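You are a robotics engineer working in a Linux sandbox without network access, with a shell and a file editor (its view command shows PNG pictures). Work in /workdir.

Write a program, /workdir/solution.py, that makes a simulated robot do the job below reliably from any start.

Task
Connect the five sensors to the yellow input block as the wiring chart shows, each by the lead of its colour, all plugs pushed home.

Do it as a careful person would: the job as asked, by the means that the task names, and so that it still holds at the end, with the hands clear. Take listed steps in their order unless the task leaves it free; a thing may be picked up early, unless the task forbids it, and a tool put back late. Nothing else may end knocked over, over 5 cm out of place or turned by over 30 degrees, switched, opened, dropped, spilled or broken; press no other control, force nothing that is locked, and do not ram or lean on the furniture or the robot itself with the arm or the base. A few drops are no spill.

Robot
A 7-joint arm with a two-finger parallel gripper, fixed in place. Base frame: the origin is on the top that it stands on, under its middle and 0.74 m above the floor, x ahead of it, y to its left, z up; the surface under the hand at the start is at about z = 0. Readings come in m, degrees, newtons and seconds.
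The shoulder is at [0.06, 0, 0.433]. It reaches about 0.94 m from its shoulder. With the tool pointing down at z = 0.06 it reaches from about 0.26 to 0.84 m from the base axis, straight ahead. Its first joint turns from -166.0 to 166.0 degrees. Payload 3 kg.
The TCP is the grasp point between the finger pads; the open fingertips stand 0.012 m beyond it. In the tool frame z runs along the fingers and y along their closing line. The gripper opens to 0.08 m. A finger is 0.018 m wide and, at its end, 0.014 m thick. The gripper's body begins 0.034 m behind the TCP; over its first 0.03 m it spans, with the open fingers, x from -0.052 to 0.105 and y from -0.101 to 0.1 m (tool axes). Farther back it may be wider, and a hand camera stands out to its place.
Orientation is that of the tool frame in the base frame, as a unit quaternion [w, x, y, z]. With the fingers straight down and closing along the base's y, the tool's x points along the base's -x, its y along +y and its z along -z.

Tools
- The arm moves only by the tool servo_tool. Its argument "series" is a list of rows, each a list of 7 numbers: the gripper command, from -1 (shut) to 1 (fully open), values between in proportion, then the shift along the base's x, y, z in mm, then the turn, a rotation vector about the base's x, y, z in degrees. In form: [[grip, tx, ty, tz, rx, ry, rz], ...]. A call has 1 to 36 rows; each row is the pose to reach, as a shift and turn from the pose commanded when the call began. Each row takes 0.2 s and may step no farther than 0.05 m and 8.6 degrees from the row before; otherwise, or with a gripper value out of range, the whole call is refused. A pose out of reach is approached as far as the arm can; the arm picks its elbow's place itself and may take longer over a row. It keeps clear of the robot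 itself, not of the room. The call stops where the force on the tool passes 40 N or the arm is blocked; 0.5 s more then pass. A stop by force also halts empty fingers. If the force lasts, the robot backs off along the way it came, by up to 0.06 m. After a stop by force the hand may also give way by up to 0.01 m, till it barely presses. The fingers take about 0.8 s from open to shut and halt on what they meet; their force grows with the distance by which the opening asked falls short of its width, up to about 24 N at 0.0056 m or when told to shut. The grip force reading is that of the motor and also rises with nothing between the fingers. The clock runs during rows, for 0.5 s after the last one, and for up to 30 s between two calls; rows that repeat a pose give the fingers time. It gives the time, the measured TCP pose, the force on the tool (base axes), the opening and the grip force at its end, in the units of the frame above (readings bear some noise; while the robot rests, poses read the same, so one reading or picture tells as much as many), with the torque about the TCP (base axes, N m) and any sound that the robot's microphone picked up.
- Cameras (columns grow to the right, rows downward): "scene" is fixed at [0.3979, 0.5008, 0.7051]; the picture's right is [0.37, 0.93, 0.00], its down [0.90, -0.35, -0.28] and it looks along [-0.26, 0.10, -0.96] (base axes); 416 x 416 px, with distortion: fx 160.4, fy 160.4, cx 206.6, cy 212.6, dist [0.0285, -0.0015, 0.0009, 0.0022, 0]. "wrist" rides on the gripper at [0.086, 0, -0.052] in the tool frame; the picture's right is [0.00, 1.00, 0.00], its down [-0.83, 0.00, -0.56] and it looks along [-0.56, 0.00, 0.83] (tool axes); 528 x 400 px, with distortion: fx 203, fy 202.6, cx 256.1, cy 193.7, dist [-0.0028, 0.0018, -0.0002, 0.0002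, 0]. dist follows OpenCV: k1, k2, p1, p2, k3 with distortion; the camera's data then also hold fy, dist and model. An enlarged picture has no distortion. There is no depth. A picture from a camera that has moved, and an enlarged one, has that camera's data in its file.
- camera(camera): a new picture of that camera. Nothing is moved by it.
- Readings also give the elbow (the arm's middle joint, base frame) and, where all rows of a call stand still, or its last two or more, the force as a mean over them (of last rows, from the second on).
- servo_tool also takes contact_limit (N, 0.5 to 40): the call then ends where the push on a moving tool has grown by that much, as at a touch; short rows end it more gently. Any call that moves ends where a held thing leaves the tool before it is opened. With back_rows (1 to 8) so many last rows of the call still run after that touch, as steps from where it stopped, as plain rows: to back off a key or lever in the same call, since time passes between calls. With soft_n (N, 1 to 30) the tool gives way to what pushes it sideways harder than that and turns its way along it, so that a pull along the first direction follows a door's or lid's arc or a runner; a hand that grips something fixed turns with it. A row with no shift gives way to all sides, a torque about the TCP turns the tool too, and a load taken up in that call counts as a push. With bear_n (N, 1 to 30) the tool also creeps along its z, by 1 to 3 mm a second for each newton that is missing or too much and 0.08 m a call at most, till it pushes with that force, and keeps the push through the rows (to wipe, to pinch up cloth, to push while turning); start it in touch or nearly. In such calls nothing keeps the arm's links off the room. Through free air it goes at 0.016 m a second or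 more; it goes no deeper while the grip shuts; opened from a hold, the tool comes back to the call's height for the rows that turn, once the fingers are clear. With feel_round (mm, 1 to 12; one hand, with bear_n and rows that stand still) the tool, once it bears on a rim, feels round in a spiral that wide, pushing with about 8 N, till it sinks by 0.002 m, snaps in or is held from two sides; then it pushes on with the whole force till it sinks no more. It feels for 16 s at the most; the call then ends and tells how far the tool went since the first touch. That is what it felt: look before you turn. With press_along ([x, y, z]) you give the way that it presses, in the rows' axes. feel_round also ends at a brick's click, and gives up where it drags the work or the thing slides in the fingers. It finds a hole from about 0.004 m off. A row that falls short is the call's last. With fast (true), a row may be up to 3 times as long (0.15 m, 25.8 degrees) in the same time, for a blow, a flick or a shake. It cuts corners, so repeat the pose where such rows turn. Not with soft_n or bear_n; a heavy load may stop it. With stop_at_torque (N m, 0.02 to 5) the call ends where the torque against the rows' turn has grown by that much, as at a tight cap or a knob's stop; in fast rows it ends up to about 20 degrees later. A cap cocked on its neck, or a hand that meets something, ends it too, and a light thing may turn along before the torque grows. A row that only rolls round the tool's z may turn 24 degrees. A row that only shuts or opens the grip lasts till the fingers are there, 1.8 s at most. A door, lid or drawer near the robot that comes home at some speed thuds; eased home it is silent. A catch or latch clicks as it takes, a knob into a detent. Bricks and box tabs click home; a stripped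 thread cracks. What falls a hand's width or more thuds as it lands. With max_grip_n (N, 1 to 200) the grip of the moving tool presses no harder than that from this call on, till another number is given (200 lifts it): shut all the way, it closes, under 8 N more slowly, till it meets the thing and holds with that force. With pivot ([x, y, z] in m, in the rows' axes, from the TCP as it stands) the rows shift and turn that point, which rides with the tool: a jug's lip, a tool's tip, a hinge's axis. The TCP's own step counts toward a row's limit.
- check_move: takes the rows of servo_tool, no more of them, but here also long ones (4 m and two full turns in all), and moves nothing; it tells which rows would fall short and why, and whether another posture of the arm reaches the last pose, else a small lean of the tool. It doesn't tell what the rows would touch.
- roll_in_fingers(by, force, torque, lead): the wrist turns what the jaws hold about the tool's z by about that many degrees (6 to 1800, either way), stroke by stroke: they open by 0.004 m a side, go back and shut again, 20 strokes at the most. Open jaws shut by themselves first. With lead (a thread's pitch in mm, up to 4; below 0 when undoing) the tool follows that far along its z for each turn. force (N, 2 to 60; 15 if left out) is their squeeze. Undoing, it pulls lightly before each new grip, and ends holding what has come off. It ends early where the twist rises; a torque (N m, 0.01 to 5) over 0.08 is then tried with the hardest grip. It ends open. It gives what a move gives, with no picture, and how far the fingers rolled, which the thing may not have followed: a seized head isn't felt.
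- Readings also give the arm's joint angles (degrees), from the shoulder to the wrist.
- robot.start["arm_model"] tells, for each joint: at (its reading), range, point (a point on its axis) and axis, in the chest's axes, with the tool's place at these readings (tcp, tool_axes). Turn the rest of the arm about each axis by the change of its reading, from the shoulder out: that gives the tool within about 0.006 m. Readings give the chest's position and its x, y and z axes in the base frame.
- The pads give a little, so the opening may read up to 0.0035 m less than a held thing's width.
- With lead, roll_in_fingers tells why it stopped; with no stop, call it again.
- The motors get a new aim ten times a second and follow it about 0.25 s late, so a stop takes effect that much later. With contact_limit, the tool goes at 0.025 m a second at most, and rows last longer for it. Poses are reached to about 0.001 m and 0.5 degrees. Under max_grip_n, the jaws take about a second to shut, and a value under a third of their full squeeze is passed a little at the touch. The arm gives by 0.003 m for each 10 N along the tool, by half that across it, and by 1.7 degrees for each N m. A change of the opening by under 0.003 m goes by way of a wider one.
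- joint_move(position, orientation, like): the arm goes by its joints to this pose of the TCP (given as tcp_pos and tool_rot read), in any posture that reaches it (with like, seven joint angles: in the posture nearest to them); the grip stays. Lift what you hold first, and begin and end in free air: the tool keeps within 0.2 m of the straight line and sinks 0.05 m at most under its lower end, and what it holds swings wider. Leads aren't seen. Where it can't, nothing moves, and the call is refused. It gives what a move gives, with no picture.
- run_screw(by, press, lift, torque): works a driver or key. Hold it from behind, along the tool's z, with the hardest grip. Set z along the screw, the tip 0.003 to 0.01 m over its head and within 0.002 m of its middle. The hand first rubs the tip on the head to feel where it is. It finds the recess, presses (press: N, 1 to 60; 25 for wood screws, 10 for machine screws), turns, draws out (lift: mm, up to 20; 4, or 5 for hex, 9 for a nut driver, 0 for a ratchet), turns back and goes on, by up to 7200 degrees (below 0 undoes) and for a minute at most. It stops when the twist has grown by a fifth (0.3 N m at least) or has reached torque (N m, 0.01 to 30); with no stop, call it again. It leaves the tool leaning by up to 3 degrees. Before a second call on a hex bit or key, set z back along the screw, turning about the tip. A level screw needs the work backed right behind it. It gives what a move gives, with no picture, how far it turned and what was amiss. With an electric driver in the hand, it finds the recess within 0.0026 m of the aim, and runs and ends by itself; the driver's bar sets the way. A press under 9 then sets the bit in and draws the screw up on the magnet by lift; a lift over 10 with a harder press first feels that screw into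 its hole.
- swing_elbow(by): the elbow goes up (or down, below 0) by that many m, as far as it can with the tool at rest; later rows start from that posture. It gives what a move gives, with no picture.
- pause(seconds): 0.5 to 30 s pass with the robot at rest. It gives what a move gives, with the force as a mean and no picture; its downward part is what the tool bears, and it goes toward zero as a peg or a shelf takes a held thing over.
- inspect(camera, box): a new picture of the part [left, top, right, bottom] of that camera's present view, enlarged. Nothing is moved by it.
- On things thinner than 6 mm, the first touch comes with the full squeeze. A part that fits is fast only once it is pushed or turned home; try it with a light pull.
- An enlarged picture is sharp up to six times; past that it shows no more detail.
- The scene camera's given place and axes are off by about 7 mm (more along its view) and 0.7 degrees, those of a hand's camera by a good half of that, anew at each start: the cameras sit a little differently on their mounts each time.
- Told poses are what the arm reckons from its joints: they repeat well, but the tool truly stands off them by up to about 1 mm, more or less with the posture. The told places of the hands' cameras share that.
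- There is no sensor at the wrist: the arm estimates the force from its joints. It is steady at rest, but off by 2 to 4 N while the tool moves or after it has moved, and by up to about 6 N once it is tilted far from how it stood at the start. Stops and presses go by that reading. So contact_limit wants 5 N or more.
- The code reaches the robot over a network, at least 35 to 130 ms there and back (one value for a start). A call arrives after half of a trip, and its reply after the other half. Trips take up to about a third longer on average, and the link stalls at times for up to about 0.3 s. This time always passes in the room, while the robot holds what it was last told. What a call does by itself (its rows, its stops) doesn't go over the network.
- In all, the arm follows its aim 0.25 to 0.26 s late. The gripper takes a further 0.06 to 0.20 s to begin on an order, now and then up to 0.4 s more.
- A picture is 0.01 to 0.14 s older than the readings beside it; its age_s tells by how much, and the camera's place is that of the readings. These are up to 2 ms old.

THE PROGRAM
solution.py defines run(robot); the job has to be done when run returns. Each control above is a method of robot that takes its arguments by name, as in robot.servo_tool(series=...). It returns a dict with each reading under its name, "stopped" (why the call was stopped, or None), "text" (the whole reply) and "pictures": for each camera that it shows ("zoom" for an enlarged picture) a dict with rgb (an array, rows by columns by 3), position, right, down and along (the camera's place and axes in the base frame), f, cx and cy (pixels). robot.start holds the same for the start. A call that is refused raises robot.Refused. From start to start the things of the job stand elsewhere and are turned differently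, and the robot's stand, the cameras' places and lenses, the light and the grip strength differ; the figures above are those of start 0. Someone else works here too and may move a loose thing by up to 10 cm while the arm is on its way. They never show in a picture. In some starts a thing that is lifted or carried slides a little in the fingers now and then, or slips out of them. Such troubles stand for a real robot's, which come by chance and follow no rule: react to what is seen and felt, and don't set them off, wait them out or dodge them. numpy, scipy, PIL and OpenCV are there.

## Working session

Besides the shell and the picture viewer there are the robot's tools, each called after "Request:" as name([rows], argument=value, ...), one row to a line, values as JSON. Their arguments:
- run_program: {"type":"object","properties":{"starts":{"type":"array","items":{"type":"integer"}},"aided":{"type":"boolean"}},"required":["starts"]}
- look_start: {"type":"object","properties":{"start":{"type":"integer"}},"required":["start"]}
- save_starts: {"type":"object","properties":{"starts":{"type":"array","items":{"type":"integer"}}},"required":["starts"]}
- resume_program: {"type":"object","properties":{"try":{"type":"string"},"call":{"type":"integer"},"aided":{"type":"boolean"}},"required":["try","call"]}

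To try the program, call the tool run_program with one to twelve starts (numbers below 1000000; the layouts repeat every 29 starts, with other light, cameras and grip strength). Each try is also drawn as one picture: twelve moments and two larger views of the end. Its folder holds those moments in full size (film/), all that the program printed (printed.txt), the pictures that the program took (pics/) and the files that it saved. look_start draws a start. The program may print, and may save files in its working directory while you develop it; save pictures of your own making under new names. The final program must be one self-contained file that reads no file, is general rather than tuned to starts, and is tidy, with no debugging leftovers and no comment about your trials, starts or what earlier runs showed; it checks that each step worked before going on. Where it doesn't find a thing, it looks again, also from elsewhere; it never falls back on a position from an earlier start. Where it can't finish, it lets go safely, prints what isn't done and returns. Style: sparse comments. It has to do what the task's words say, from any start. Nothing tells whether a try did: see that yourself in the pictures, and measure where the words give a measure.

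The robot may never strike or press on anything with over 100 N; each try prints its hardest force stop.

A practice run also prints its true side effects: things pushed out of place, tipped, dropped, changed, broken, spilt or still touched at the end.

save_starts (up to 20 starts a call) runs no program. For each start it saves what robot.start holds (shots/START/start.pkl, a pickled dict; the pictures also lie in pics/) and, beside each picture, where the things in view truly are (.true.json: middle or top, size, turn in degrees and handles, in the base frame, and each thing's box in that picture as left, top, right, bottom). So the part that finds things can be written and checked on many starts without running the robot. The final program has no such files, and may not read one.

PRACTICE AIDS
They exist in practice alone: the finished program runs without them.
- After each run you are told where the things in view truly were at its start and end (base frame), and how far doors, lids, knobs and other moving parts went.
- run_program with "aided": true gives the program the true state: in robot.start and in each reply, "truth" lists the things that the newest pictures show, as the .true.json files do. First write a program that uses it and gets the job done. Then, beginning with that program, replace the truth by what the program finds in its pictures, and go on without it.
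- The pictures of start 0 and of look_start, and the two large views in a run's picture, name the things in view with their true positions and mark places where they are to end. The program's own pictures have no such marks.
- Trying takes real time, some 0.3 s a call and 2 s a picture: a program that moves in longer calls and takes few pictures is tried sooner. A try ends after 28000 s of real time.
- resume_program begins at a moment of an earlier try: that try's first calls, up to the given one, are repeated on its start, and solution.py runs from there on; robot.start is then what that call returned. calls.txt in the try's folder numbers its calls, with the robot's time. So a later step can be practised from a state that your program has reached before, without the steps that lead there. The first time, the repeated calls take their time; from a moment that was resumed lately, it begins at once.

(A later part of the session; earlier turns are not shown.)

```bash
cd /workdir && cat src/f_job.py
```

```text
HANGING_Z = 0.47  # of the TCP, for a lead held by one plug to hang clear of the bench
HANGING_LENGTH = 0.41
HANGING_BACK = 0.035


@dataclass
class Lead:
    colour: str
    sockets: tuple  # the sensor's and the input's
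    seated: list
    loose: list = field(default_factory=list)
    path: np.ndarray = None

    @property
    def open(self):
        return [socket for socket in self.sockets if socket not in self.seated]


class Job:
    def __init__(self, arm):
        self.arm, self.eye = arm, Eye(arm)
        self.rig = survey(arm, self.eye)
        self.frame = self.rig.frame
        self.wiring = learn_wiring(arm, self.eye, self.rig)
        self.us = self.frame.local(self.rig.sockets)[:, 0]
        self.leads, self.plan, self.plugged = {}, None, []
        self.setbacks = dict.fromkeys(COLOURS, 0)
        self.random = np.random.default_rng(0)

    def place(self, u, d, z, angle=0.0, tilt=0.0, roll=0.0):
        return self.frame.point(u, d, z), (self.frame.yaw + angle, tilt, roll)

    def rise(self, z):
        """The place straight above the tool, at least this high."""
        return np.array([*self.arm.aim[:2], max(z, self.arm.aim[2])]), None

    def look(self):
        """Find all leads from above."""
        frame, arm = self.frame, self.arm
        above = self.eye.tool_place(frame.point(0, 0.18, 0.385), (frame.yaw, -20, 0))
        joints = arm.reply['joint angles']
        if abs(joints[2]) > 55 or abs(joints[4]) > 100:
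            arm.follow([self.rise(0.13), self.place(0, 0.25, 0.4, 0, -20)])
            note('repose', joints, arm.repose(*self.place(0, 0.25, 0.4, 0, -20)), arm.reply['joint angles'])
        arm.follow([self.rise(0.13), above], opening=0.03, hold=1)
        views = [self.eye.look(frame.box(us, ds, (0,)))
                 for us in ((-0.40, 0.02), (-0.02, 0.40)) for ds in ((-0.09, 0.19), (0.15, 0.42))]
        plan = self.plan = Plan(views, frame, self.eye.gain, (-0.44, 0.46), (-0.12, 0.44))
        self.leads = {colour: Lead(colour, sockets, [k for k in sockets if plan.seated(self.us[k], colour)])
                      for colour, sockets in self.wiring.items()}
        self.plugged = [self.us[k] for lead in self.leads.values() for k in lead.seated]
        for lead in self.unfinished():
            hidden = np.zeros(plan.labels.shape, bool)
            for k in lead.seated:
                hidden |= plan.shadow(self.us[k] + np.array([-0.008, 0.008]), (0, 0.032), (0.038, 0.052))
            lead.loose = plan.plugs(lead.colour, len(lead.open), hidden)
            ends = [plug.tail for plug in lead.loose] + [plan.apparent((self.us[k], 0.038, SOCKET_Z)) for k in lead.seated]
            for number, plug in enumerate(lead.loose):
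                plug.path = plan.trace(lead.colour, plug.tail, plug.angle + 180, ends[1 - number] if len(ends) > 1 else None)
            if lead.loose:
                lead.path = lead.loose[0].path
            else:
                lead.path = plan.trace(lead.colour, ends[0], 180)[::-1] if ends else plan.trace_anywhere(lead.colour)
        self.loops = plan.overhead([lead.colour for lead in self.leads.values() if not lead.open])
        plan.taken |= self.loops
        plan.room = plan.distances(plan.taken)
        note('look', [(l.colour[0], l.seated, [(*np.round(p.at * 1000).astype(int).tolist(), round(p.angle)) for p in l.loose]) for l in self.leads.values() if l.open])

    def unfinished(self):
        return [lead for lead in self.leads.values() if lead.open]

    def room_without(self, lead, length=None):
        """Distances to everything but this lead, or but its first plug and so much of its cable."""
        plan = self.plan
        gone = plan.stroke(lead.path if length is None else lead.path[:int(length / STEP) + 1], 0.011)
        for plug in lead.loose if length is None else lead.loose[:1]:
            gone |= plan.stroke([plug.at + plug.ahead * 0.02, plug.tail], 0.021)
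        return plan.distances(plan.taken & ~gone | plan.others(lead.colour))

    def comfort(self, ats, angles):
        """Zero where a lying plug can well be taken; below zero near the rig, the edge and the arm's limits."""
        offsets = self.frame.point(ats[:, 0], ats[:, 1], 0)[:, :2]
        radius = np.linalg.norm(offsets, axis=1)
        azimuth = np.degrees(np.arctan2(offsets[:, 1], offsets[:, 0] - SHOULDER[0]))
        twist = np.abs(wrap(self.frame.yaw + angles - azimuth - 45))
        nearest = 0.065 + 0.09 * np.abs(np.sin(np.radians(angles))) + 0.05 * (np.abs(wrap(angles)) > 120)
        outside = (np.maximum(nearest - ats[:, 1], 0) + 2 * np.maximum(ats[:, 1] - self.plan.edge + 0.075, 0)
                   + np.maximum(0.32 - radius, 0) + np.maximum(radius - 0.76, 0))
        return -250 * outside - np.maximum(twist - 125, 0) / 6

    def landing(self, lead):
        """The socket to begin a lead with, the spot on which to set its other plug down, and that spot's merit."""
        room = self.room_without(lead)
        ats = patch((-0.3, 0.36), (0.12, 0.26), 0.005)
        options = []
        for socket in lead.sockets:
            offsets = ats - (self.us[socket], BODY_LENGTH + BOOT_LENGTH)
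            reach = np.linalg.norm(offsets, axis=1)
            merit = np.minimum(self.plan.at(room, ats), 0.06) * 120 - np.abs(reach - 0.35) * 12 - 100 * (reach > 0.365)
            merit += self.comfort(ats, angle_of(offsets)) - np.abs(ats[:, 1] - 0.19) * 12
            best = merit.argmax()
            options.append((merit[best], socket, ats[best] + offsets[best] / reach[best] * (BODY_LENGTH / 2 + PIN_LENGTH)))
        return max(options, key=lambda option: option[0])

    def approach(self, grasp):
        u, d, z = grasp.tcp()
        return [self.place(u, d, 0.075, grasp.angle), self.place(u, d, z + 0.012, grasp.angle, grasp.tilt),
                self.place(u, d, z, grasp.angle, grasp.tilt)]

    def reachable(self, grasps, then=lambda grasp: []):
        """The first of these grasps that the arm can reach, and go on from."""
        failed = []
        for grasp in grasps:
            if len(failed) == 10:
                break
            if any(np.linalg.norm(grasp.at - f.at) < 0.02 and abs(wrap(grasp.angle - f.angle)) < 10 for f in failed):
                continue
            if self.arm.reaches(self.approach(grasp) + then(grasp)):
                return grasp
            failed.append(grasp)
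        return None

    def hover(self, grasp):
        """Go over a grasp and see the spot from close by."""
        position, angles = self.approach(grasp)[0]
        if not self.arm.follow([(position + UP * 0.05, angles), (position, angles)], opening=grasp.opening, hold=1):
            return None
        u, d = grasp.at
        view = self.eye.look(self.frame.point(*placed(patch((-0.05, 0.035), (-0.055, 0.055), 0.1), grasp.at, grasp.angle).T, 0))
        return Plan([view], self.frame, self.eye.gain, (u - 0.07, u + 0.07), (d - 0.07, d + 0.07), 0.0005)

    def close_on(self, grasp, widths):
        """Lower the fingers and shut them; tells whether they hold something of such a width."""
        arm = self.arm
        _, near, (down, angles) = self.approach(grasp)
        if arm.move(*near, opening=grasp.opening, step=0.02):
            resting, miss = arm.force[2], np.clip(arm.aim - arm.tcp, -0.002, 0.002) * (1, 1, 0)
            arm.follow([(down + miss + UP * height, angles) for height in (0.007, 0.004, 0.002, 0.001, 0)],
                       contact_limit=7, pressing=True)
            note('down', round((arm.tcp[2] - down[2]) * 1000, 1), 'F', round(arm.force[2] - resting, 1))
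            if arm.tcp[2] - down[2] < 0.0013 and arm.force[2] - resting < 6:
                arm.set_opening(0)
                note('closed', arm.opening)
                if widths[0] < arm.opening < widths[1]:
                    return True
        note('not grasped', arm.opening, round((arm.tcp[2] - down[2]) * 1000, 1))
        self.let_go(grasp.opening)
        return False

    def let_go(self, opening):
        """Open, rise a little, and open wide so that nothing stays between the fingers."""
        arm = self.arm
        arm.set_opening(opening)
        arm.follow([self.rise(arm.aim[2] + 0.022)], step=0.011)
        arm.set_opening(0.045)

    def drag(self, lead, grasp, to):
        """Take a cable and carry that point of it elsewhere."""
        note('drag', lead.colour, 'index', grasp.index, np.round(grasp.at * 1000), round(grasp.angle), 'to', np.round(to * 1000))
        close = self.hover(grasp)
        if close is None:
            return False
        between = placed(patch((-0.009, 0.009), (-grasp.opening / 2, grasp.opening / 2)), grasp.at, grasp.angle)
        own = close.at(close.mask(lead.colour), between)
        if own.sum() < 30 or close.at(close.others(lead.colour), between).sum() > 3:
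            note('cable not there', own.sum())
            return False
        left = pointing(grasp.angle + 90)
        grasp.at = grasp.at + left * ((own @ between / own.sum() - grasp.at) @ left)
        if not self.close_on(grasp, (0.0008, 0.0048)):
            return False
        done = self.arm.follow(self.drag_way(grasp, to), step=0.015)
        self.let_go(0.03)
        return done

    def drag_way(self, grasp, to):
        z = grasp.tcp()[2]
        lift = 0.035 if grasp.index * STEP < 0.06 else 0.013
        return [self.place(*grasp.at, z + lift, grasp.angle), self.place(*to, z + lift, grasp.angle),
                self.place(*to, z + 0.013, grasp.angle)]

    def drags(self, lead, path, plugs):
        """Ways to bring the plug at the start of a path into the open by its cable: (merit, grasp, where to)."""
        plan = self.plan
        near, whole = self.room_without(Lead(lead.colour, (), [], plugs, path), 0.13), self.room_without(lead)
        zone = patch((-0.022, 0.026), (-0.026, 0.026), 0.004)
        over = plan.at(plan.others(lead.colour), path) > 0.5
        pinned = over.any() or (bool(plugs) and is_covered(plan, plugs[0]))
        ends = [(plug.at, plug.angle) for plug in plugs]
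        for end in (path[:4], path[:-5:-1])[len(ends):2 - len(lead.seated)]:
            angle = angle_of(end[0] - end[-1])
            ends.append((end[0] + pointing(angle) * 0.024, angle))
        options = []
        for grasp in cable_grasps(plan, lead.colour, path, self.plugged):
            length = grasp.index * STEP
            if length > 0.2 or grasp.index % 2:
                continue
            along = angle_of(grasp.at - ends[0][0])
            carried = length < 0.06 and not over[:grasp.index].any()
            distances, sides = np.array(list(itertools.product(
                np.arange(0.03, 0.2, 0.015), np.arange(-180, 180, 20) if carried else np.arange(-60, 61, 15)))).T
            tos = grasp.at + distances[:, None] * pointing(along + sides)
            both = len(ends) == 2 and length > 0.09
            merits, risk = [], 0
            for at, angle in ends if both else ends[:1]:
                ats = at + tos - grasp.at if carried else trailed(at, grasp.at, tos)
                angles = angle + wrap(angle_of(ats - tos) - angle_of(at - grasp.at))
                rooms = plan.at(whole if both else near, placed(zone, ats, angles))
                merits.append(np.minimum(rooms.min(-1), 0.016) * 500 + np.minimum(rooms, 0.01).mean(-1) * 600
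                              + self.comfort(ats, angles) - 8 * self.fenced(ats))
                risk += 500 * np.maximum(ats[:, 1] - plan.edge + 0.06, 0)
            merit = 0.75 * np.max(merits, 0) + 0.25 * np.min(merits, 0) - risk
            merit -= distances * (15 + (0 if carried else 30) * np.abs(np.sin(np.radians(sides)))) + 40 * (tos[:, 1] < 0.1)
            if both:
                merit -= 8 * (np.linalg.norm(ends[0][0] - ends[1][0]) < 0.028) + abs(length - CABLE_LENGTH / 2) * 30
            else:
                merit -= length * 30 + 1 + 2 * (pinned and not lead.seated)
                anchors = [(self.us[socket], 0.05) for socket in lead.seated]
                for anchor in anchors:
                    slack = max(CABLE_LENGTH - length - 0.05, np.linalg.norm(grasp.at - anchor))
                    merit -= 100 * (np.linalg.norm(tos - anchor, axis=1) > slack)
            merit += grasp.merit + self.random.normal(0, 0.4 * self.setbacks[lead.colour], len(merit))
            options.append((merit.max(), grasp, tos[merit.argmax()]))
        return options

    def fenced(self, ats):
        """Which places have a plugged-in cable between them and the bench's edge."""
        beyond = np.flip(np.logical_or.accumulate(np.flip(self.loops, 0), 0), 0)
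        return self.plan.at(beyond, ats) > 0.5

    def draw_out(self, lead):
        """Move a lead whose plugs cannot be taken; tells whether the arm set out."""
        if lead.loose:
            ways = [(plug.path, [plug] + [p for p in lead.loose if p is not plug]) for plug in lead.loose]
        else:
            ways = [(lead.path, [])] + [(lead.path[::-1], [])] * (not lead.seated)
        options = sorted((option for path, plugs in ways if len(path) > 5 for option in self.drags(lead, path, plugs)),
                         key=lambda option: -option[0])
        targets = {id(grasp): to for merit, grasp, to in options if merit > -30}
        grasp = self.reachable([grasp for _, grasp, _ in options if id(grasp) in targets],
                               lambda grasp: self.drag_way(grasp, targets[id(grasp)]))
        if grasp is not None:
            note('merit', [round(o[0], 1) for o in options if o[1] is grasp])
            self.drag(lead, grasp, targets[id(grasp)])
        return grasp is not None

    def pick(self, plug, grasp):
        """Take a plug; gives its middle in the tool's frame and the grasp, or None."""
        arm = self.arm
        note('pick', plug.colour, np.round(plug.at * 1000), round(plug.angle), grasp)
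        close = self.hover(grasp)
        if close is None:
            return None
        seen = [p for p in close.plugs(plug.colour, 2)
                if np.linalg.norm(p.at - plug.at) < 0.009 and abs(wrap(p.angle - plug.angle)) < 15]
        if not seen:
            note('plug not there')
            return None
        left = pointing(plug.angle + 90)
        note('close', np.round((seen[0].at - plug.at) @ np.array([plug.ahead, left]).T * 1000, 1), round(seen[0].angle - plug.angle, 1), round(seen[0].score, 2))
        plug = Plug(plug.colour, plug.at + left * ((seen[0].at - plug.at) @ left), seen[0].angle)
        grasps = [g for g in plug_grasps(close, plug, self.plugged) if abs(wrap(g.angle - grasp.angle)) < 8]
        if not grasps:
            note('no room from close')
            return None
        grasp = grasps[0]
        if not self.close_on(grasp, (0.0092, 0.0122)):
            return None
        middle = self.frame.point(*(grasp.at - pointing(grasp.angle) * grasp.shift), BODY_RADIUS)
        return arm.rotation.inv().apply(middle - arm.tcp) * (1, 0, 1), grasp

    def before(self, socket, held, gap, tilt, roll, up=0.0):
        """The place at which the held plug's body is this far from home."""
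        angles = (self.frame.yaw, tilt, roll)
        middle = self.rig.sockets[socket] + self.frame.axes[1] * (BODY_LENGTH / 2 + gap) + UP * up
        return middle - attitude(*angles).apply(held), angles

    def hang(self, plug, grasp, socket, spot):
        """Lift a lead off the bench by its plug and set the other plug down; gives the way on, or None."""
        def over(at, z, angle=0.0):
            return self.place(*(at + pointing(angle) * HANGING_BACK), z, angle, grasp.tilt)

        middle = plug.path.mean(0)
        middle[1] = np.clip(middle[1], 0.2, self.plan.edge - 0.06)
        start = grasp.tcp()[:2]
        way = [self.place(*start, 0.04, grasp.angle, grasp.tilt), over(middle, 0.2, grasp.angle), over(middle, HANGING_Z, grasp.angle / 2)]
        note('hang', np.round(middle * 1000), 'spot', np.round(spot * 1000))
        if not (self.arm.follow(way, step=0.025) and self.arm.move(*over(spot, HANGING_Z), step=0.016, hold=2)):
            return None
        self.arm.robot.inspect(camera='scene', box=[110, 60, 350, 300])
        toward = np.array([self.us[socket], 0.075]) - spot
        reach = np.linalg.norm(toward)
        arc = [over(spot + toward * np.sin(share * np.pi / 2), 0.075 + (HANGING_LENGTH - 0.075) * np.cos(share * np.pi / 2))
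               for share in np.linspace(0, 0.92, 9)]
        return arc

    def connect(self, lead, plug, grasp, socket, spot):
        """Carry a plug to its socket and push it home."""
        arm = self.arm
        taken = self.pick(plug, grasp)
        if taken is None:
            return False
        held, grasp = taken
        if lead.seated:
            start, target = grasp.tcp()[:2], np.array([self.us[socket], 0.05])
            way = [self.place(*start, 0.04, grasp.angle, grasp.tilt),
                   self.place(*(start + (target - start) * 0.25), 0.11, grasp.angle * 0.8, grasp.tilt),
                   self.before(socket, held, 0.04, grasp.tilt, 0, 0.06)]
        else:
            way = self.hang(plug, grasp, socket, spot)
        if way is not None:
            for roll in (0, 12, -12, 22, -22):
                last = [self.before(socket, held, 0.018, grasp.tilt, roll, up) for up in (0.03, 0)]
                if arm.reaches(way[:-1] + [(way[-1][0], last[0][1])] + last + [self.before(socket, held, -0.008, grasp.tilt, roll)]):
                    break
            note('carry to', socket, 'roll', roll)
            way[-1] = way[-1][0], last[0][1]
            if arm.follow(way + last, step=0.025, hold=1) and arm.opening > 0.009 and self.push_home(socket, held, grasp.tilt, roll):
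                self.let_go(0.02)
                return True
        note('failed', arm.reply['stopped'], arm.opening)
        if arm.opening > 0.002:
            self.put_back(grasp)
        return False

    def push_home(self, socket, held, tilt, roll):
        arm = self.arm
        home, angles = self.before(socket, held, 0, tilt, roll)
        inward = heading(self.frame.yaw)
        press = {'press_along': [float(c) for c in inward], 'pressing': True}
        ready = self.before(socket, held, 0.018, tilt, roll)[0]
        miss = np.clip(ready - arm.tcp, -0.003, 0.003)
        self.eye.look(arm.tcp + self.frame.box((-0.02, 0.02), (-0.03, 0.04), (-0.007,)) - self.frame.origin)
        arm.sounds.clear()
        arm.move(home + miss, angles, step=0.005, contact_limit=14, pressing=True)
        note('pushed', arm.sounds, np.round((arm.tcp - home) @ self.frame.axes.T * 1000, 1), arm.force, arm.opening)
        if (home - arm.tcp) @ inward > 0.006 and arm.opening > 0.009:
            arm.move(arm.aim, hold=3, bear_n=15, feel_round=5, **press)
            note('felt', arm.sounds, np.round((arm.tcp - home) @ self.frame.axes.T * 1000, 1), arm.force)
        if (home - arm.tcp) @ inward < 0.007 and arm.opening > 0.009:
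            arm.move(arm.aim, hold=5, bear_n=24, **press)
            note('bore', arm.sounds, np.round((arm.tcp - home) @ self.frame.axes.T * 1000, 1), arm.force)
            arm.move(arm.aim, hold=3, bear_n=3, **press)
            note('eased', arm.sounds, np.round((arm.tcp - home) @ self.frame.axes.T * 1000, 1), arm.force)
        if any('snap' in sound for sound in arm.sounds):
            return True
        arm.move(ready, angles, step=0.006)
        return False

    def put_back(self, grasp):
        u, d, z = grasp.tcp()
        self.arm.follow([self.rise(0.10), self.place(u, d, 0.10, grasp.angle, grasp.tilt),
                         self.place(u, d, z + 0.012, grasp.angle, grasp.tilt)], step=0.025)
        self.let_go(0.03)

    def sag(self, lead):
        """How far out a lead's loop will reach once it is plugged in."""
        return np.sqrt(CABLE_LENGTH ** 2 - np.ptp(self.us[list(lead.sockets)]) ** 2) / 2

    def choices(self):
        """What can be done now, best first: (merit, lead, plug and grasps or None, socket, spot)."""
        plan, found = self.plan, []
        leads = [lead for lead in self.unfinished() if lead.path is not None]
        for lead in leads:
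            merit, socket, spot = (25.0, lead.open[0], None) if lead.seated else self.landing(lead)
            covers = plan.at(plan.others(lead.colour), lead.path) > 0.5
            merit -= 2 * self.setbacks[lead.colour] + 70 * self.sag(lead) + 1.5 * crossings(covers)
            found.append((merit - 3, lead, None, None, None, None))
            for plug in lead.loose:
                grasps = plug_grasps(plan, plug, self.plugged)
                if not lead.seated and (self.fenced(np.vstack([plug.at, plug.path[:40]])).any()):
                    continue
                if grasps:
                    found.append((merit + 0.3 * grasps[0].merit, lead, plug, grasps, socket, spot))
        return sorted(found, key=lambda choice: -choice[0])

    def step(self):
        """Do the best thing that can be done; tells whether there was any."""
        choices = self.choices()
        note('choices', [(round(c[0], 1), c[1].colour[0], c[2] is not None) for c in choices[:6]])
        for _, lead, plug, grasps, socket, spot in choices:
            if plug is None:
                if self.draw_out(lead):
                    self.setbacks[lead.colour] += 0.5
                    return True
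                continue
            grasp = self.reachable(grasps)
            if grasp is not None:
                self.setbacks[lead.colour] += not self.connect(lead, plug, grasp, socket, spot)
                return True
        return False

    def work(self):
        for _ in range(40):
            self.look()
            if not self.unfinished() or sum(self.setbacks.values()) > 12 or not self.step():
                return
        self.look()


def run(robot):
    arm = Arm(robot)
    job = Job(arm)
    job.work()
    print('open', [(l.colour, l.open) for l in job.unfinished()], 'setbacks', list(job.setbacks.values()))
```

```bash
cd /workdir && cat src/b_rig.py src/c_chart.py
```

```text
class Frame:
    """Coordinates at the rig: u along its face to the right, d out from the face, z up."""

    def __init__(self, origin, yaw):
        self.origin, self.yaw = np.array([origin[0], origin[1], 0.0]), yaw
        self.axes = np.array([heading(yaw - 90), -heading(yaw), UP])

    def point(self, u, d, z):
        return self.origin + np.stack(np.broadcast_arrays(u, d, z), -1) @ self.axes

    def local(self, points):
        return (np.asarray(points) - self.origin) @ self.axes.T

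    def box(self, u, d, z):
        return np.array([self.point(*corner) for corner in itertools.product(u, d, z)])


def block_outline(view, frame):
    length, depth, height = BLOCK
    corners = view.project(frame.box((-length / 2, length / 2), (-depth / 2, depth / 2), (0.005, height)))
    return cv2.convexHull(corners.astype(np.float32))


def find_block(view):
    """The frame of the yellow block's face if the block is wholly in the picture, else None."""
    rgb = view.rgb.astype(np.float32) / 255
    mask = cv2.morphologyEx(has_hue(rgb, 'yellow').astype(np.uint8), cv2.MORPH_CLOSE, np.ones((3, 3)))
    mask = cv2.morphologyEx(ndimage.binary_fill_holes(mask).astype(np.uint8), cv2.MORPH_OPEN, np.ones((5, 5)))
    best, best_overlap = None, 0.8
    for contour in cv2.findContours(mask, cv2.RETR_EXTERNAL, cv2.CHAIN_APPROX_NONE)[0]:
        if cv2.contourArea(contour) < 400 or (view.rays(contour[:, 0])[:, 2] > -0.2).any():
            continue
        hull = cv2.convexHull(contour.astype(np.float32))
        area = cv2.contourArea(hull)

        def misfit(x):
            outline = block_outline(view, Frame(x[:2] / 1000, x[2]))
            common = cv2.intersectConvexConvex(outline, hull)[0]
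            return 1 - common / (area + cv2.contourArea(outline) - common)

        spread = view.on_plane(contour[:, 0], UP, UP * 0.05)[:, :2]
        long_side = np.linalg.svd(spread - spread.mean(0), full_matrices=False)[2][0]
        first = np.array([*spread.mean(0) * 1000, bearing(long_side) + 90])
        fit = minimize(misfit, first, method='Nelder-Mead',
                       options={'initial_simplex': np.vstack([first, first + 8 * np.eye(3)]), 'xatol': 0.1})
        if 1 - fit.fun > best_overlap:
            best, best_overlap = fit.x, 1 - fit.fun
    if best is None:
        return None
    # The sockets face the open bench; the chart stands behind.
    sides = [Frame(best[:2] / 1000 - heading(yaw)[:2] * BLOCK[1] / 2, yaw) for yaw in (best[2], best[2] + 180)]
    u, d = np.meshgrid(np.arange(-0.3, 0.05, 0.005), np.arange(0.03, 0.2, 0.005))
    green = []
    for side in sides:
        colours, seen = view.sample(side.point(u, d, 0))
        green.append((is_green(colours) & seen).mean())
    return sides[int(np.argmax(green))] if max(green) > max(0.4, 1.5 * min(green)) else None


def ring_response(view, frame, u, z, cell):
    """How much each point of a grid on the face looks like the middle of a socket."""
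    colours, seen = view.sample(frame.point(u, 0, z))
    radius = np.hypot(*np.mgrid[-0.005:0.00501:cell, -0.005:0.00501:cell])
    ring = np.exp(-0.5 * ((radius - 0.0032) / 0.0004) ** 2)
    disk = (radius < 0.0029).astype(float)
    response = 0
    for image, pattern in ((colours.min(-1), ring), (colours.max(-1), -disk)):
        pattern = ((pattern - pattern.mean()) / np.linalg.norm(pattern - pattern.mean())).astype(np.float32)
        image = np.log(image + 0.05)
        mean = cv2.blur(image, pattern.shape)
        spread = np.sqrt(np.maximum(cv2.blur(image * image, pattern.shape) - mean * mean, 0) + 0.05 ** 2)
        response = response + cv2.filter2D(image, -1, pattern) / (spread * len(pattern))
    return np.where(seen, response, 0)


def peak_offset(values):
    curve = values[0] - 2 * values[1] + values[2]
    return float(np.clip((values[0] - values[2]) / (2 * curve), -0.5, 0.5)) if curve < 0 else 0.0


def find_sockets(view, frame, middle, pitch, slack):
    """Pixels of the five sockets in a row that is expected about this u, or None."""
    cell = 0.00025
    us = np.arange(middle - 2 * pitch - slack - 0.012, middle + 2 * pitch + slack + 0.012, cell)
    zs = np.arange(SOCKET_Z - 0.022, SOCKET_Z + 0.022, cell)
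    response = ring_response(view, frame, *np.meshgrid(us, zs), cell)
    near = ndimage.maximum_filter(response, 9)
    steps = np.arange(-2, 3)
    rows, columns = np.meshgrid(np.arange(36, len(zs) - 36, 2),
                                np.flatnonzero(np.abs(us - middle) <= slack)[::2], indexing='ij')
    best = (0, None, None)
    for scale, slope in itertools.product(np.arange(0.94, 1.061, 0.012), np.arange(-0.06, 0.061, 0.012)):
        r = rows[..., None] + np.round(steps * pitch * slope / cell).astype(int)
        c = columns[..., None] + np.round(steps * pitch * scale / cell).astype(int)
        score = near[r, c].mean(-1) + near[r, c].min(-1)
        at = np.unravel_index(score.argmax(), score.shape)
        if score[at] > best[0]:
            best = (score[at], r[at], c[at])
    if best[0] < 0.8:
        return None
    found = []
    for r, c in zip(*best[1:]):
        dr, dc = np.unravel_index(response[r - 5:r + 6, c - 5:c + 6].argmax(), (11, 11))
        r, c = r + dr - 5, c + dc - 5
        found.append(frame.point(us[c] + cell * peak_offset(response[r, c - 1:c + 2]), 0,
                                 zs[r] + cell * peak_offset(response[r - 1:r + 2, c])))
    return view.project(np.array(found))


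def socket_row(x):
    """Five sockets from (x, y, z, yaw, pitch) of their row."""
    return x[:3] + np.arange(-2, 3)[:, None] * x[4] * heading(x[3] - 90)


def adjust(rows, sightings):
    """Fit both socket rows and the camera mount's error to all sightings."""
    prior = np.concatenate([np.ravel(rows), np.zeros(6)])
    trust = np.array([0.05, 0.05, 0.0004, 5, 0.00005] * 2 + [0.003] * 3 + [0.007] * 3)
    prior[[2, 7, 4, 9]] = SOCKET_Z, SOCKET_Z, SENSOR_PITCH, INPUT_PITCH

    def residuals(step):
        x = prior + step * trust
        misses = [step]
        for view, row, pixels in sightings:
            view.correct(x[10:])
            sockets = socket_row(x[5 * row:5 * row + 5])
            reach = np.linalg.norm(sockets - view.position, axis=1, keepdims=True)
            misses.append(((view.project(sockets) - pixels) * reach / view.f).ravel() / 0.0003)
        return np.concatenate(misses)

    fit = least_squares(residuals, np.zeros(16), loss='soft_l1', f_scale=2.0)
    x = prior + fit.x * trust
    return x[:10].reshape(2, 5), x[10:], float(np.sqrt(np.mean(residuals(fit.x)[16:] ** 2)) * 0.0003)


@dataclass
class Rig:
    frame: Frame
    sockets: np.ndarray  # the five sensors' from the left, then the five inputs'
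    fronts: list  # a square-on view of each row


def search_block(arm, eye):
    """Look round on the spot, then from nearer the base: the room is not known yet."""
    first = arm.angles[0]
    spot = np.array([*arm.aim[:2], max(arm.aim[2], 0.39)])
    arm.move(spot, opening=0.08, hold=1)
    nearer = np.array([*(spot[:2] * min(1, 0.36 / np.linalg.norm(spot[:2]))), 0.47])
    for position, turn in itertools.product((spot, nearer), (0, 45, 90, 135, -45, -90)):
        if turn or position is nearer:
            arm.move(position, (first + turn, 0, 0), hold=1)
        frame = find_block(eye.look())
        if frame is not None:
            return frame
    raise Stuck('the input block was not found')


def survey(arm, eye):
    """Find the sockets and, by seeing them from several sides, the camera mount's error."""
    frame = search_block(arm, eye)
    rows = np.array([[*frame.point(u, 0, SOCKET_Z), frame.yaw, pitch]
                     for u, pitch in ((-0.24, SENSOR_PITCH), (0.0, INPUT_PITCH))])
    arm.follow([(frame.point(-0.05, 0.16, 0.38), (frame.yaw, 10, 0))])
    sightings, fronts = [], [None, None]
    # row, the camera's offset along it, distance and height, the hand's turn and tilt
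    stations = [(1, -0.02, 0.24, 0.15, 0, 28), (0, 0.05, 0.26, 0.15, 0, 28), (0, 0.16, 0.20, 0.17, 40, 10),
                (0, 0.03, 0.14, 0.20, -15, 0), (1, -0.14, 0.17, 0.18, -45, 8), (1, 0.0, 0.13, 0.19, 0, 0),
                (1, 0.10, 0.19, 0.17, 35, 10)]
    spares = [(row, 0.0, d, z, 0, 20) for d, z in ((0.22, 0.16), (0.28, 0.19)) for row in (1, 0)]
    for number, (row, along, d, z, turn, tilt) in enumerate(stations + spares):
        counts = [sum(s[1] == k for s in sightings) for k in (0, 1)]
        if number >= len(stations) and counts[row] >= 3:
            continue
        own = Frame(rows[row, :2], rows[row, 3])
        slack = 0.010 if counts[row] else 0.035
        arm.move(*eye.tool_place(own.point(along, d, z), (own.yaw + turn, tilt, 0)), hold=1)
        half = 2 * rows[row, 4] + slack + 0.01
        view = eye.look(own.box((-half, half), (0,), (0.02, 0.08)))
        pixels = find_sockets(view, own, 0.0, rows[row, 4], slack)
        if pixels is None:
            continue
        sightings.append((view, row, pixels))
        if fronts[row] is None:
            fronts[row] = view
        rows, eye.error, spread = adjust(rows, sightings)
        if fronts[0] is None:
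            rows[0, :4] = *Frame(rows[1, :2], rows[1, 3]).point(-0.24, 0, SOCKET_Z), rows[1, 3]
    if min(sum(s[1] == k for s in sightings) for k in (0, 1)) < 2 or spread > 0.0015:
        raise Stuck('the sockets were not found')
    sockets = np.vstack([socket_row(row) for row in rows])
    return Rig(Frame(sockets[[4, 5]].mean(0), bearing(sockets[-1] - sockets[0]) + 90), sockets, fronts)


def lettering(ink, cell, heights, last_only=False):
    """The part of an ink image that its letters fill, at a fixed size; None if there are none."""
    ink = cv2.GaussianBlur(ink.astype(np.float32), (0, 0), 0.8)
    ground, full = np.percentile(ink, (30, 98))
    ink = (ink - ground) / max(full - ground, 0.03)
    stats = cv2.connectedComponentsWithStats((ink > 0.5).astype(np.uint8))[2][1:]
    letters = [(x, y, x + w, y + h) for x, y, w, h, _ in stats
               if heights[0] < h * cell < heights[1] and min(x, y) > 0 and x + w < ink.shape[1] and y + h < ink.shape[0]]
    if not letters:
        return None
    letters = np.array(sorted(letters)[-1:] if last_only else letters)
    (left, top), (right, bottom) = letters[:, :2].min(0), letters[:, 2:].max(0)
    shape = cv2.resize(np.clip(ink[top:bottom, left:right], 0, 1), (20 if last_only else 80, 20), interpolation=cv2.INTER_AREA)
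    shape = cv2.GaussianBlur(shape, (0, 0), 1.2)
    shape -= shape.mean()
    return shape / (np.linalg.norm(shape) + 1e-9)


def read_labels(rig):
    """The names on the sensors and the numbers on the block, socket by socket."""
    cell, labels = 0.00025, []
    for number, socket in enumerate(rig.sockets):
        is_input = number >= 5
        half, low = (0.014, 0.005) if is_input else (0.0185, 0.009)
        along, up = np.meshgrid(np.arange(-half, half, cell), np.arange(0.0305, low, -cell))
        grey = rig.fronts[is_input].sample(socket + along[..., None] * rig.frame.axes[0] + up[..., None] * UP)[0][..., :2].mean(-1)
        labels.append(lettering(-grey, cell, (0.009, 0.022), True) if is_input else lettering(grey, cell, (0.003, 0.011)))
    return labels[:5], labels[5:]


def pair_up(printed, labels):
    """For each printed word, the label that reads the same; None if that is in doubt."""
    if any(shape is None for shape in printed + labels):
        return None
    likeness = np.array([[(a * b).sum() for b in labels] for a in printed])
    order = linear_sum_assignment(-likeness)[1]
    own = likeness[range(5), order]
    swapped = likeness[:, order] + likeness[:, order].T - own[:, None] - own[None, :]
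    return order if own.min() > 0.4 and swapped[~np.eye(5, dtype=bool)].max() < -0.15 else None


def chart_rows(rgb, cell):
    """For each colour, the middle of its bar in the flattened chart; and half a bar as a vector."""
    bars, halves = {}, []
    for colour in HUES:
        contours = cv2.findContours(has_hue(rgb, colour).astype(np.uint8), cv2.RETR_EXTERNAL, cv2.CHAIN_APPROX_NONE)[0]
        for middle, size, angle in map(cv2.minAreaRect, contours):
            if 0.12 < max(size) * cell < 0.26 and 0.003 < min(size) * cell < 0.014:
                direction = heading(angle if size[0] > size[1] else angle + 90)[:2]
                bars[colour] = np.array(middle)
                halves.append(direction * np.sign(direction[0]) * max(size) / 2)
    if len(bars) != 4 or len(halves) != 4:
        return None
    half = np.median(halves, axis=0)
    known = np.array(sorted(bars.values(), key=lambda middle: middle[1]))
    gaps = np.diff(known, axis=0)
    wide = gaps[:, 1].argmax()
    if gaps[wide, 1] > 1.5 * gaps[:, 1].min():
        bars['white'] = known[wide] + gaps[wide] / 2
        return bars, half

    def outlined(middle):
        along, across = np.meshgrid(np.linspace(-0.95, 0.95, 80), np.arange(-0.008, 0.008, cell) / cell)
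        strip = ndimage.map_coordinates(rgb.mean(-1), [middle[1] + along * half[1] + across, middle[0] + along * half[0]])
        return np.diff(np.median(strip, axis=1)).std()

    bars['white'] = max((known[0] - gaps[0], known[-1] + gaps[-1]), key=outlined)
    return bars, half


def read_chart(view, rig, labels):
    """For each colour, its (sensor, input) sockets, and the paper's colour; None if it cannot be read."""
    cell = 0.0005
    u, z = np.meshgrid(np.arange(-0.36, 0.36, cell), np.arange(0.31, 0.03, -cell))
    rgb, seen = view.sample(rig.frame.point(u, -0.09 - 0.2 * z, z))
    rgb[~seen] = 0
    rows = chart_rows(rgb, cell)
    if rows is None:
        return None
    bars, half = rows
    right, scale = half / np.linalg.norm(half), np.linalg.norm(half)
    up = np.array([right[1], -right[0]])

    def strip(middle, start, end):
        along, across = np.meshgrid(np.arange(start * scale, end * scale), np.arange(0.29 * scale, -0.10 * scale, -1))
        at = (middle + along[..., None] * right + across[..., None] * up).astype(np.float32)
        return cv2.remap(rgb, at[..., 0], at[..., 1], cv2.INTER_LINEAR)

    names = [strip(bars[colour], -2.6, -1.05) for colour in COLOURS]
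    numbers = [strip(bars[colour], 1.05, 1.9) for colour in COLOURS]
    sensors = pair_up([lettering(-s.mean(-1), cell, (0.008, 0.026)) for s in names], labels[0])
    inputs = pair_up([lettering(-s.mean(-1), cell, (0.008, 0.026), True) for s in numbers], labels[1])
    if sensors is None or inputs is None:
        return None
    paper = np.median(np.concatenate(numbers).reshape(-1, 3), axis=0)
    return {colour: (int(a), int(b) + 5) for colour, a, b in zip(COLOURS, sensors, inputs)}, paper


def learn_wiring(arm, eye, rig):
    frame = rig.frame
    for attempt, (u, d, z) in enumerate([(0, 0.20, 0.34), (0.08, 0.17, 0.35), (-0.06, 0.24, 0.36), (0, 0.15, 0.33)]):
        if attempt:
            for row, sockets in enumerate((rig.sockets[:5], rig.sockets[5:])):
                middle = frame.local(sockets[2])[0]
                arm.move(*eye.tool_place(frame.point(middle + 0.03, 0.25 - 0.015 * attempt, 0.14), (frame.yaw, 28, 0)), hold=1)
                rig.fronts[row] = eye.look(frame.box((middle - 0.115, middle + 0.115), (0,), (0.03, 0.08)))
        arm.move(*eye.tool_place(frame.point(u, d, z), (frame.yaw, 35, 0)), hold=1)
        width = 0.34 if attempt else 0.25
        reading = read_chart(eye.look(frame.box((-width, width), (-0.12,), (0.05, 0.28))), rig, read_labels(rig))
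        if reading is not None:
            wiring, paper = reading
            eye.gain = (paper.mean() / paper).astype(np.float32)
            return wiring
    raise Stuck('the chart could not be read')
```

```bash
cd /workdir && cat nt.sh calls.py looks.py tmp/dry2.py; grep -n "def total_turn" -A12 old/src1/e_grasp.py; ls runs | tail -20; ls runs/017_start5 | head
```

```text
#!/bin/bash
sed -E 's/np\.float(64|32)//g; s/Grasp\(at=array\(\[[^]]*\]\), //; s/([0-9]\.[0-9]{1,4})[0-9]+/\1/g; s/, index=0.*//; s/[(),'"'"']//g; s/ +/ /g' runs/$1/notes.txt | grep -v -E "^[0-9]+ (down|closed|miss|eased|close|merit|choices|carry)|^stop" | cut -c1-${2:-150}
import sys,numpy as np
from replay import load
L=load(sys.argv[1]); a,b=(int(sys.argv[2]),int(sys.argv[3])) if len(sys.argv)>3 else (0,100000)
skip=('time','tcp_pos','tool_rot','contact_f','wrist_t','opening','grip_f','joint','elbow','chest','mean f','stops so')
for i,(n,kw,r,t) in enumerate(L):
    if not a<=i<=b: continue
    if isinstance(r,str): print(i,n,'REFUSED',r[:200]); continue
    if 'tcp_pos' in r:
        ex=[l[:200] for l in r['text'].split('\n') if not l.startswith(skip)] if i else ''
        print(i,n[:5],r['time'],np.round(np.array(r['tcp_pos'])*1000,1).tolist(),'F',r['contact_force'],'o',r['opening'],np.round(r['joint angles']).astype(int).tolist(),ex or '')
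    elif n=='check_move' and 'would fall short' in r: print(i,n,r['text'][:200])
"""Draw the top-view plans of a run: python3 looks.py RUN first last [k]"""
import sys,numpy as np,cv2,pickle,re
import solution as S
from replay import *
from draw import draw
def calib(run):
    import os
    p=f'runs/{run}/calib.pkl'
    if not os.path.exists(p):
        S.note=lambda *a:None
        arm=S.Arm(Replay(run)); job=S.Job(arm)
        pickle.dump(dict(origin=job.frame.origin,yaw=job.frame.yaw,error=job.eye.error,gain=job.eye.gain,us=job.us,mount=job.eye.mount,axes=job.eye.axes,sockets=job.rig.sockets),open(p,'wb'))
    return pickle.load(open(p,'rb'))
def view(run,L,i,c):
    p=withpics(run,L,i)['pictures']['zoom']
    j=i
    while isinstance(L[j][2],str) or 'tcp_pos' not in L[j][2]: j-=1
    return S.View(p,np.array(L[j][2]['tcp_pos'])+c['axes']@c['mount']@S.camera_axes(p),c['error'])
def plan_at(run,L,i,c,n=4):
    return S.Plan([view(run,L,k,c) for k in range(i-n+1,i+1)],S.Frame(c['origin'],c['yaw']),c['gain'],(-0.44,0.46),(-0.12,0.44))
if __name__=='__main__':
    run=sys.argv[1]; L=load(run); c=calib(run)
    want=[int(x) for x in sys.argv[2:]]
    ims=[]
    for i in want:
        plan=plan_at(run,L,i,c)
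        ims.append(label(draw(S,plan,photo=True)[90:520,130:770],i))
    sheet(ims,n=2)
import sys,time; sys.path.insert(0,'.')
import solution as S, numpy as np, pickle
from looks import *
S.note=lambda *a:print('   ',*a)
class FakeArm:
    reply={'joint angles':[0]*7}; aim=np.zeros(3)
    def follow(s,*a,**k): return True
    def reaches(s,p): return True
class FakeEye:
    def __init__(s,views,gain): s.views=list(views); s.gain=gain
    def tool_place(s,*a): return None
    def look(s,*a): s.views.append(s.views.pop(0)); return s.views[-1]
def job_of(views,frame,gain,us):
    j=S.Job.__new__(S.Job); j.arm=FakeArm(); j.eye=FakeEye(views,gain); j.frame=frame; j.us=us
    j.wiring={'red':(0,6),'orange':(4,8),'yellow':(1,7),'blue':(2,9),'white':(3,5)}
    j.setbacks=dict.fromkeys(S.COLOURS,0); j.random=np.random.default_rng(0)
    j.connect=lambda lead,plug,grasp,socket,spot:print('    CONNECT',lead.colour,np.round(plug.at*1000),socket,None if spot is None else np.round(spot*1000))
    j.drag=lambda lead,grasp,to:print('    DRAG',lead.colour,grasp.index,np.round(grasp.at*1000),np.round(to*1000))
    return j
def job_at(run,i):
    L=load(run); c=calib(run)
    return job_of([view(run,L,k,c) for k in range(i-3,i+1)],S.Frame(c['origin'],c['yaw']),c['gain'],c['us'])
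if __name__=='__main__':
  if len(sys.argv)>1:
    for i in sys.argv[2:]:
        j=job_at(sys.argv[1],int(i)); j.look(); j.step()
  else:
    D=pickle.load(open('tmp/tops.pkl','rb'))
    for run,o in D.items():
        print(run); t=time.time()
        j=job_of([S.View(p,np.array(p['position']),o['error']) for p in o['pics']],S.Frame(o['origin'],o['yaw']),o['gain'],np.r_[-0.22+0.045*np.arange(5),0.04+0.035*np.arange(5)])
        S.note=lambda *a:None
        j.look(); S.note=lambda *a:print('   ',*a); j.step(); print('   ',round(time.time()-t,1))
106:def total_turn(path):
107-    """How far a path turns to the left in all, in degrees."""
108-    return wrap(np.diff(angle_of(np.diff(path, axis=0)))).sum() if len(path) > 2 else 0.0
109-
110-
013_start5
014_start12
014_start16
014_start18
014_start19
014_start2
014_start23
014_start25
014_start9
015_start16
015_start2
015_start5
015_start9
016_start5
017_start16
017_start18
017_start2
017_start21
017_start23
017_start5
calib.pkl
calls.txt
film
film.png
log.pkl
notes.txt
pics
printed.txt
solution.py
```

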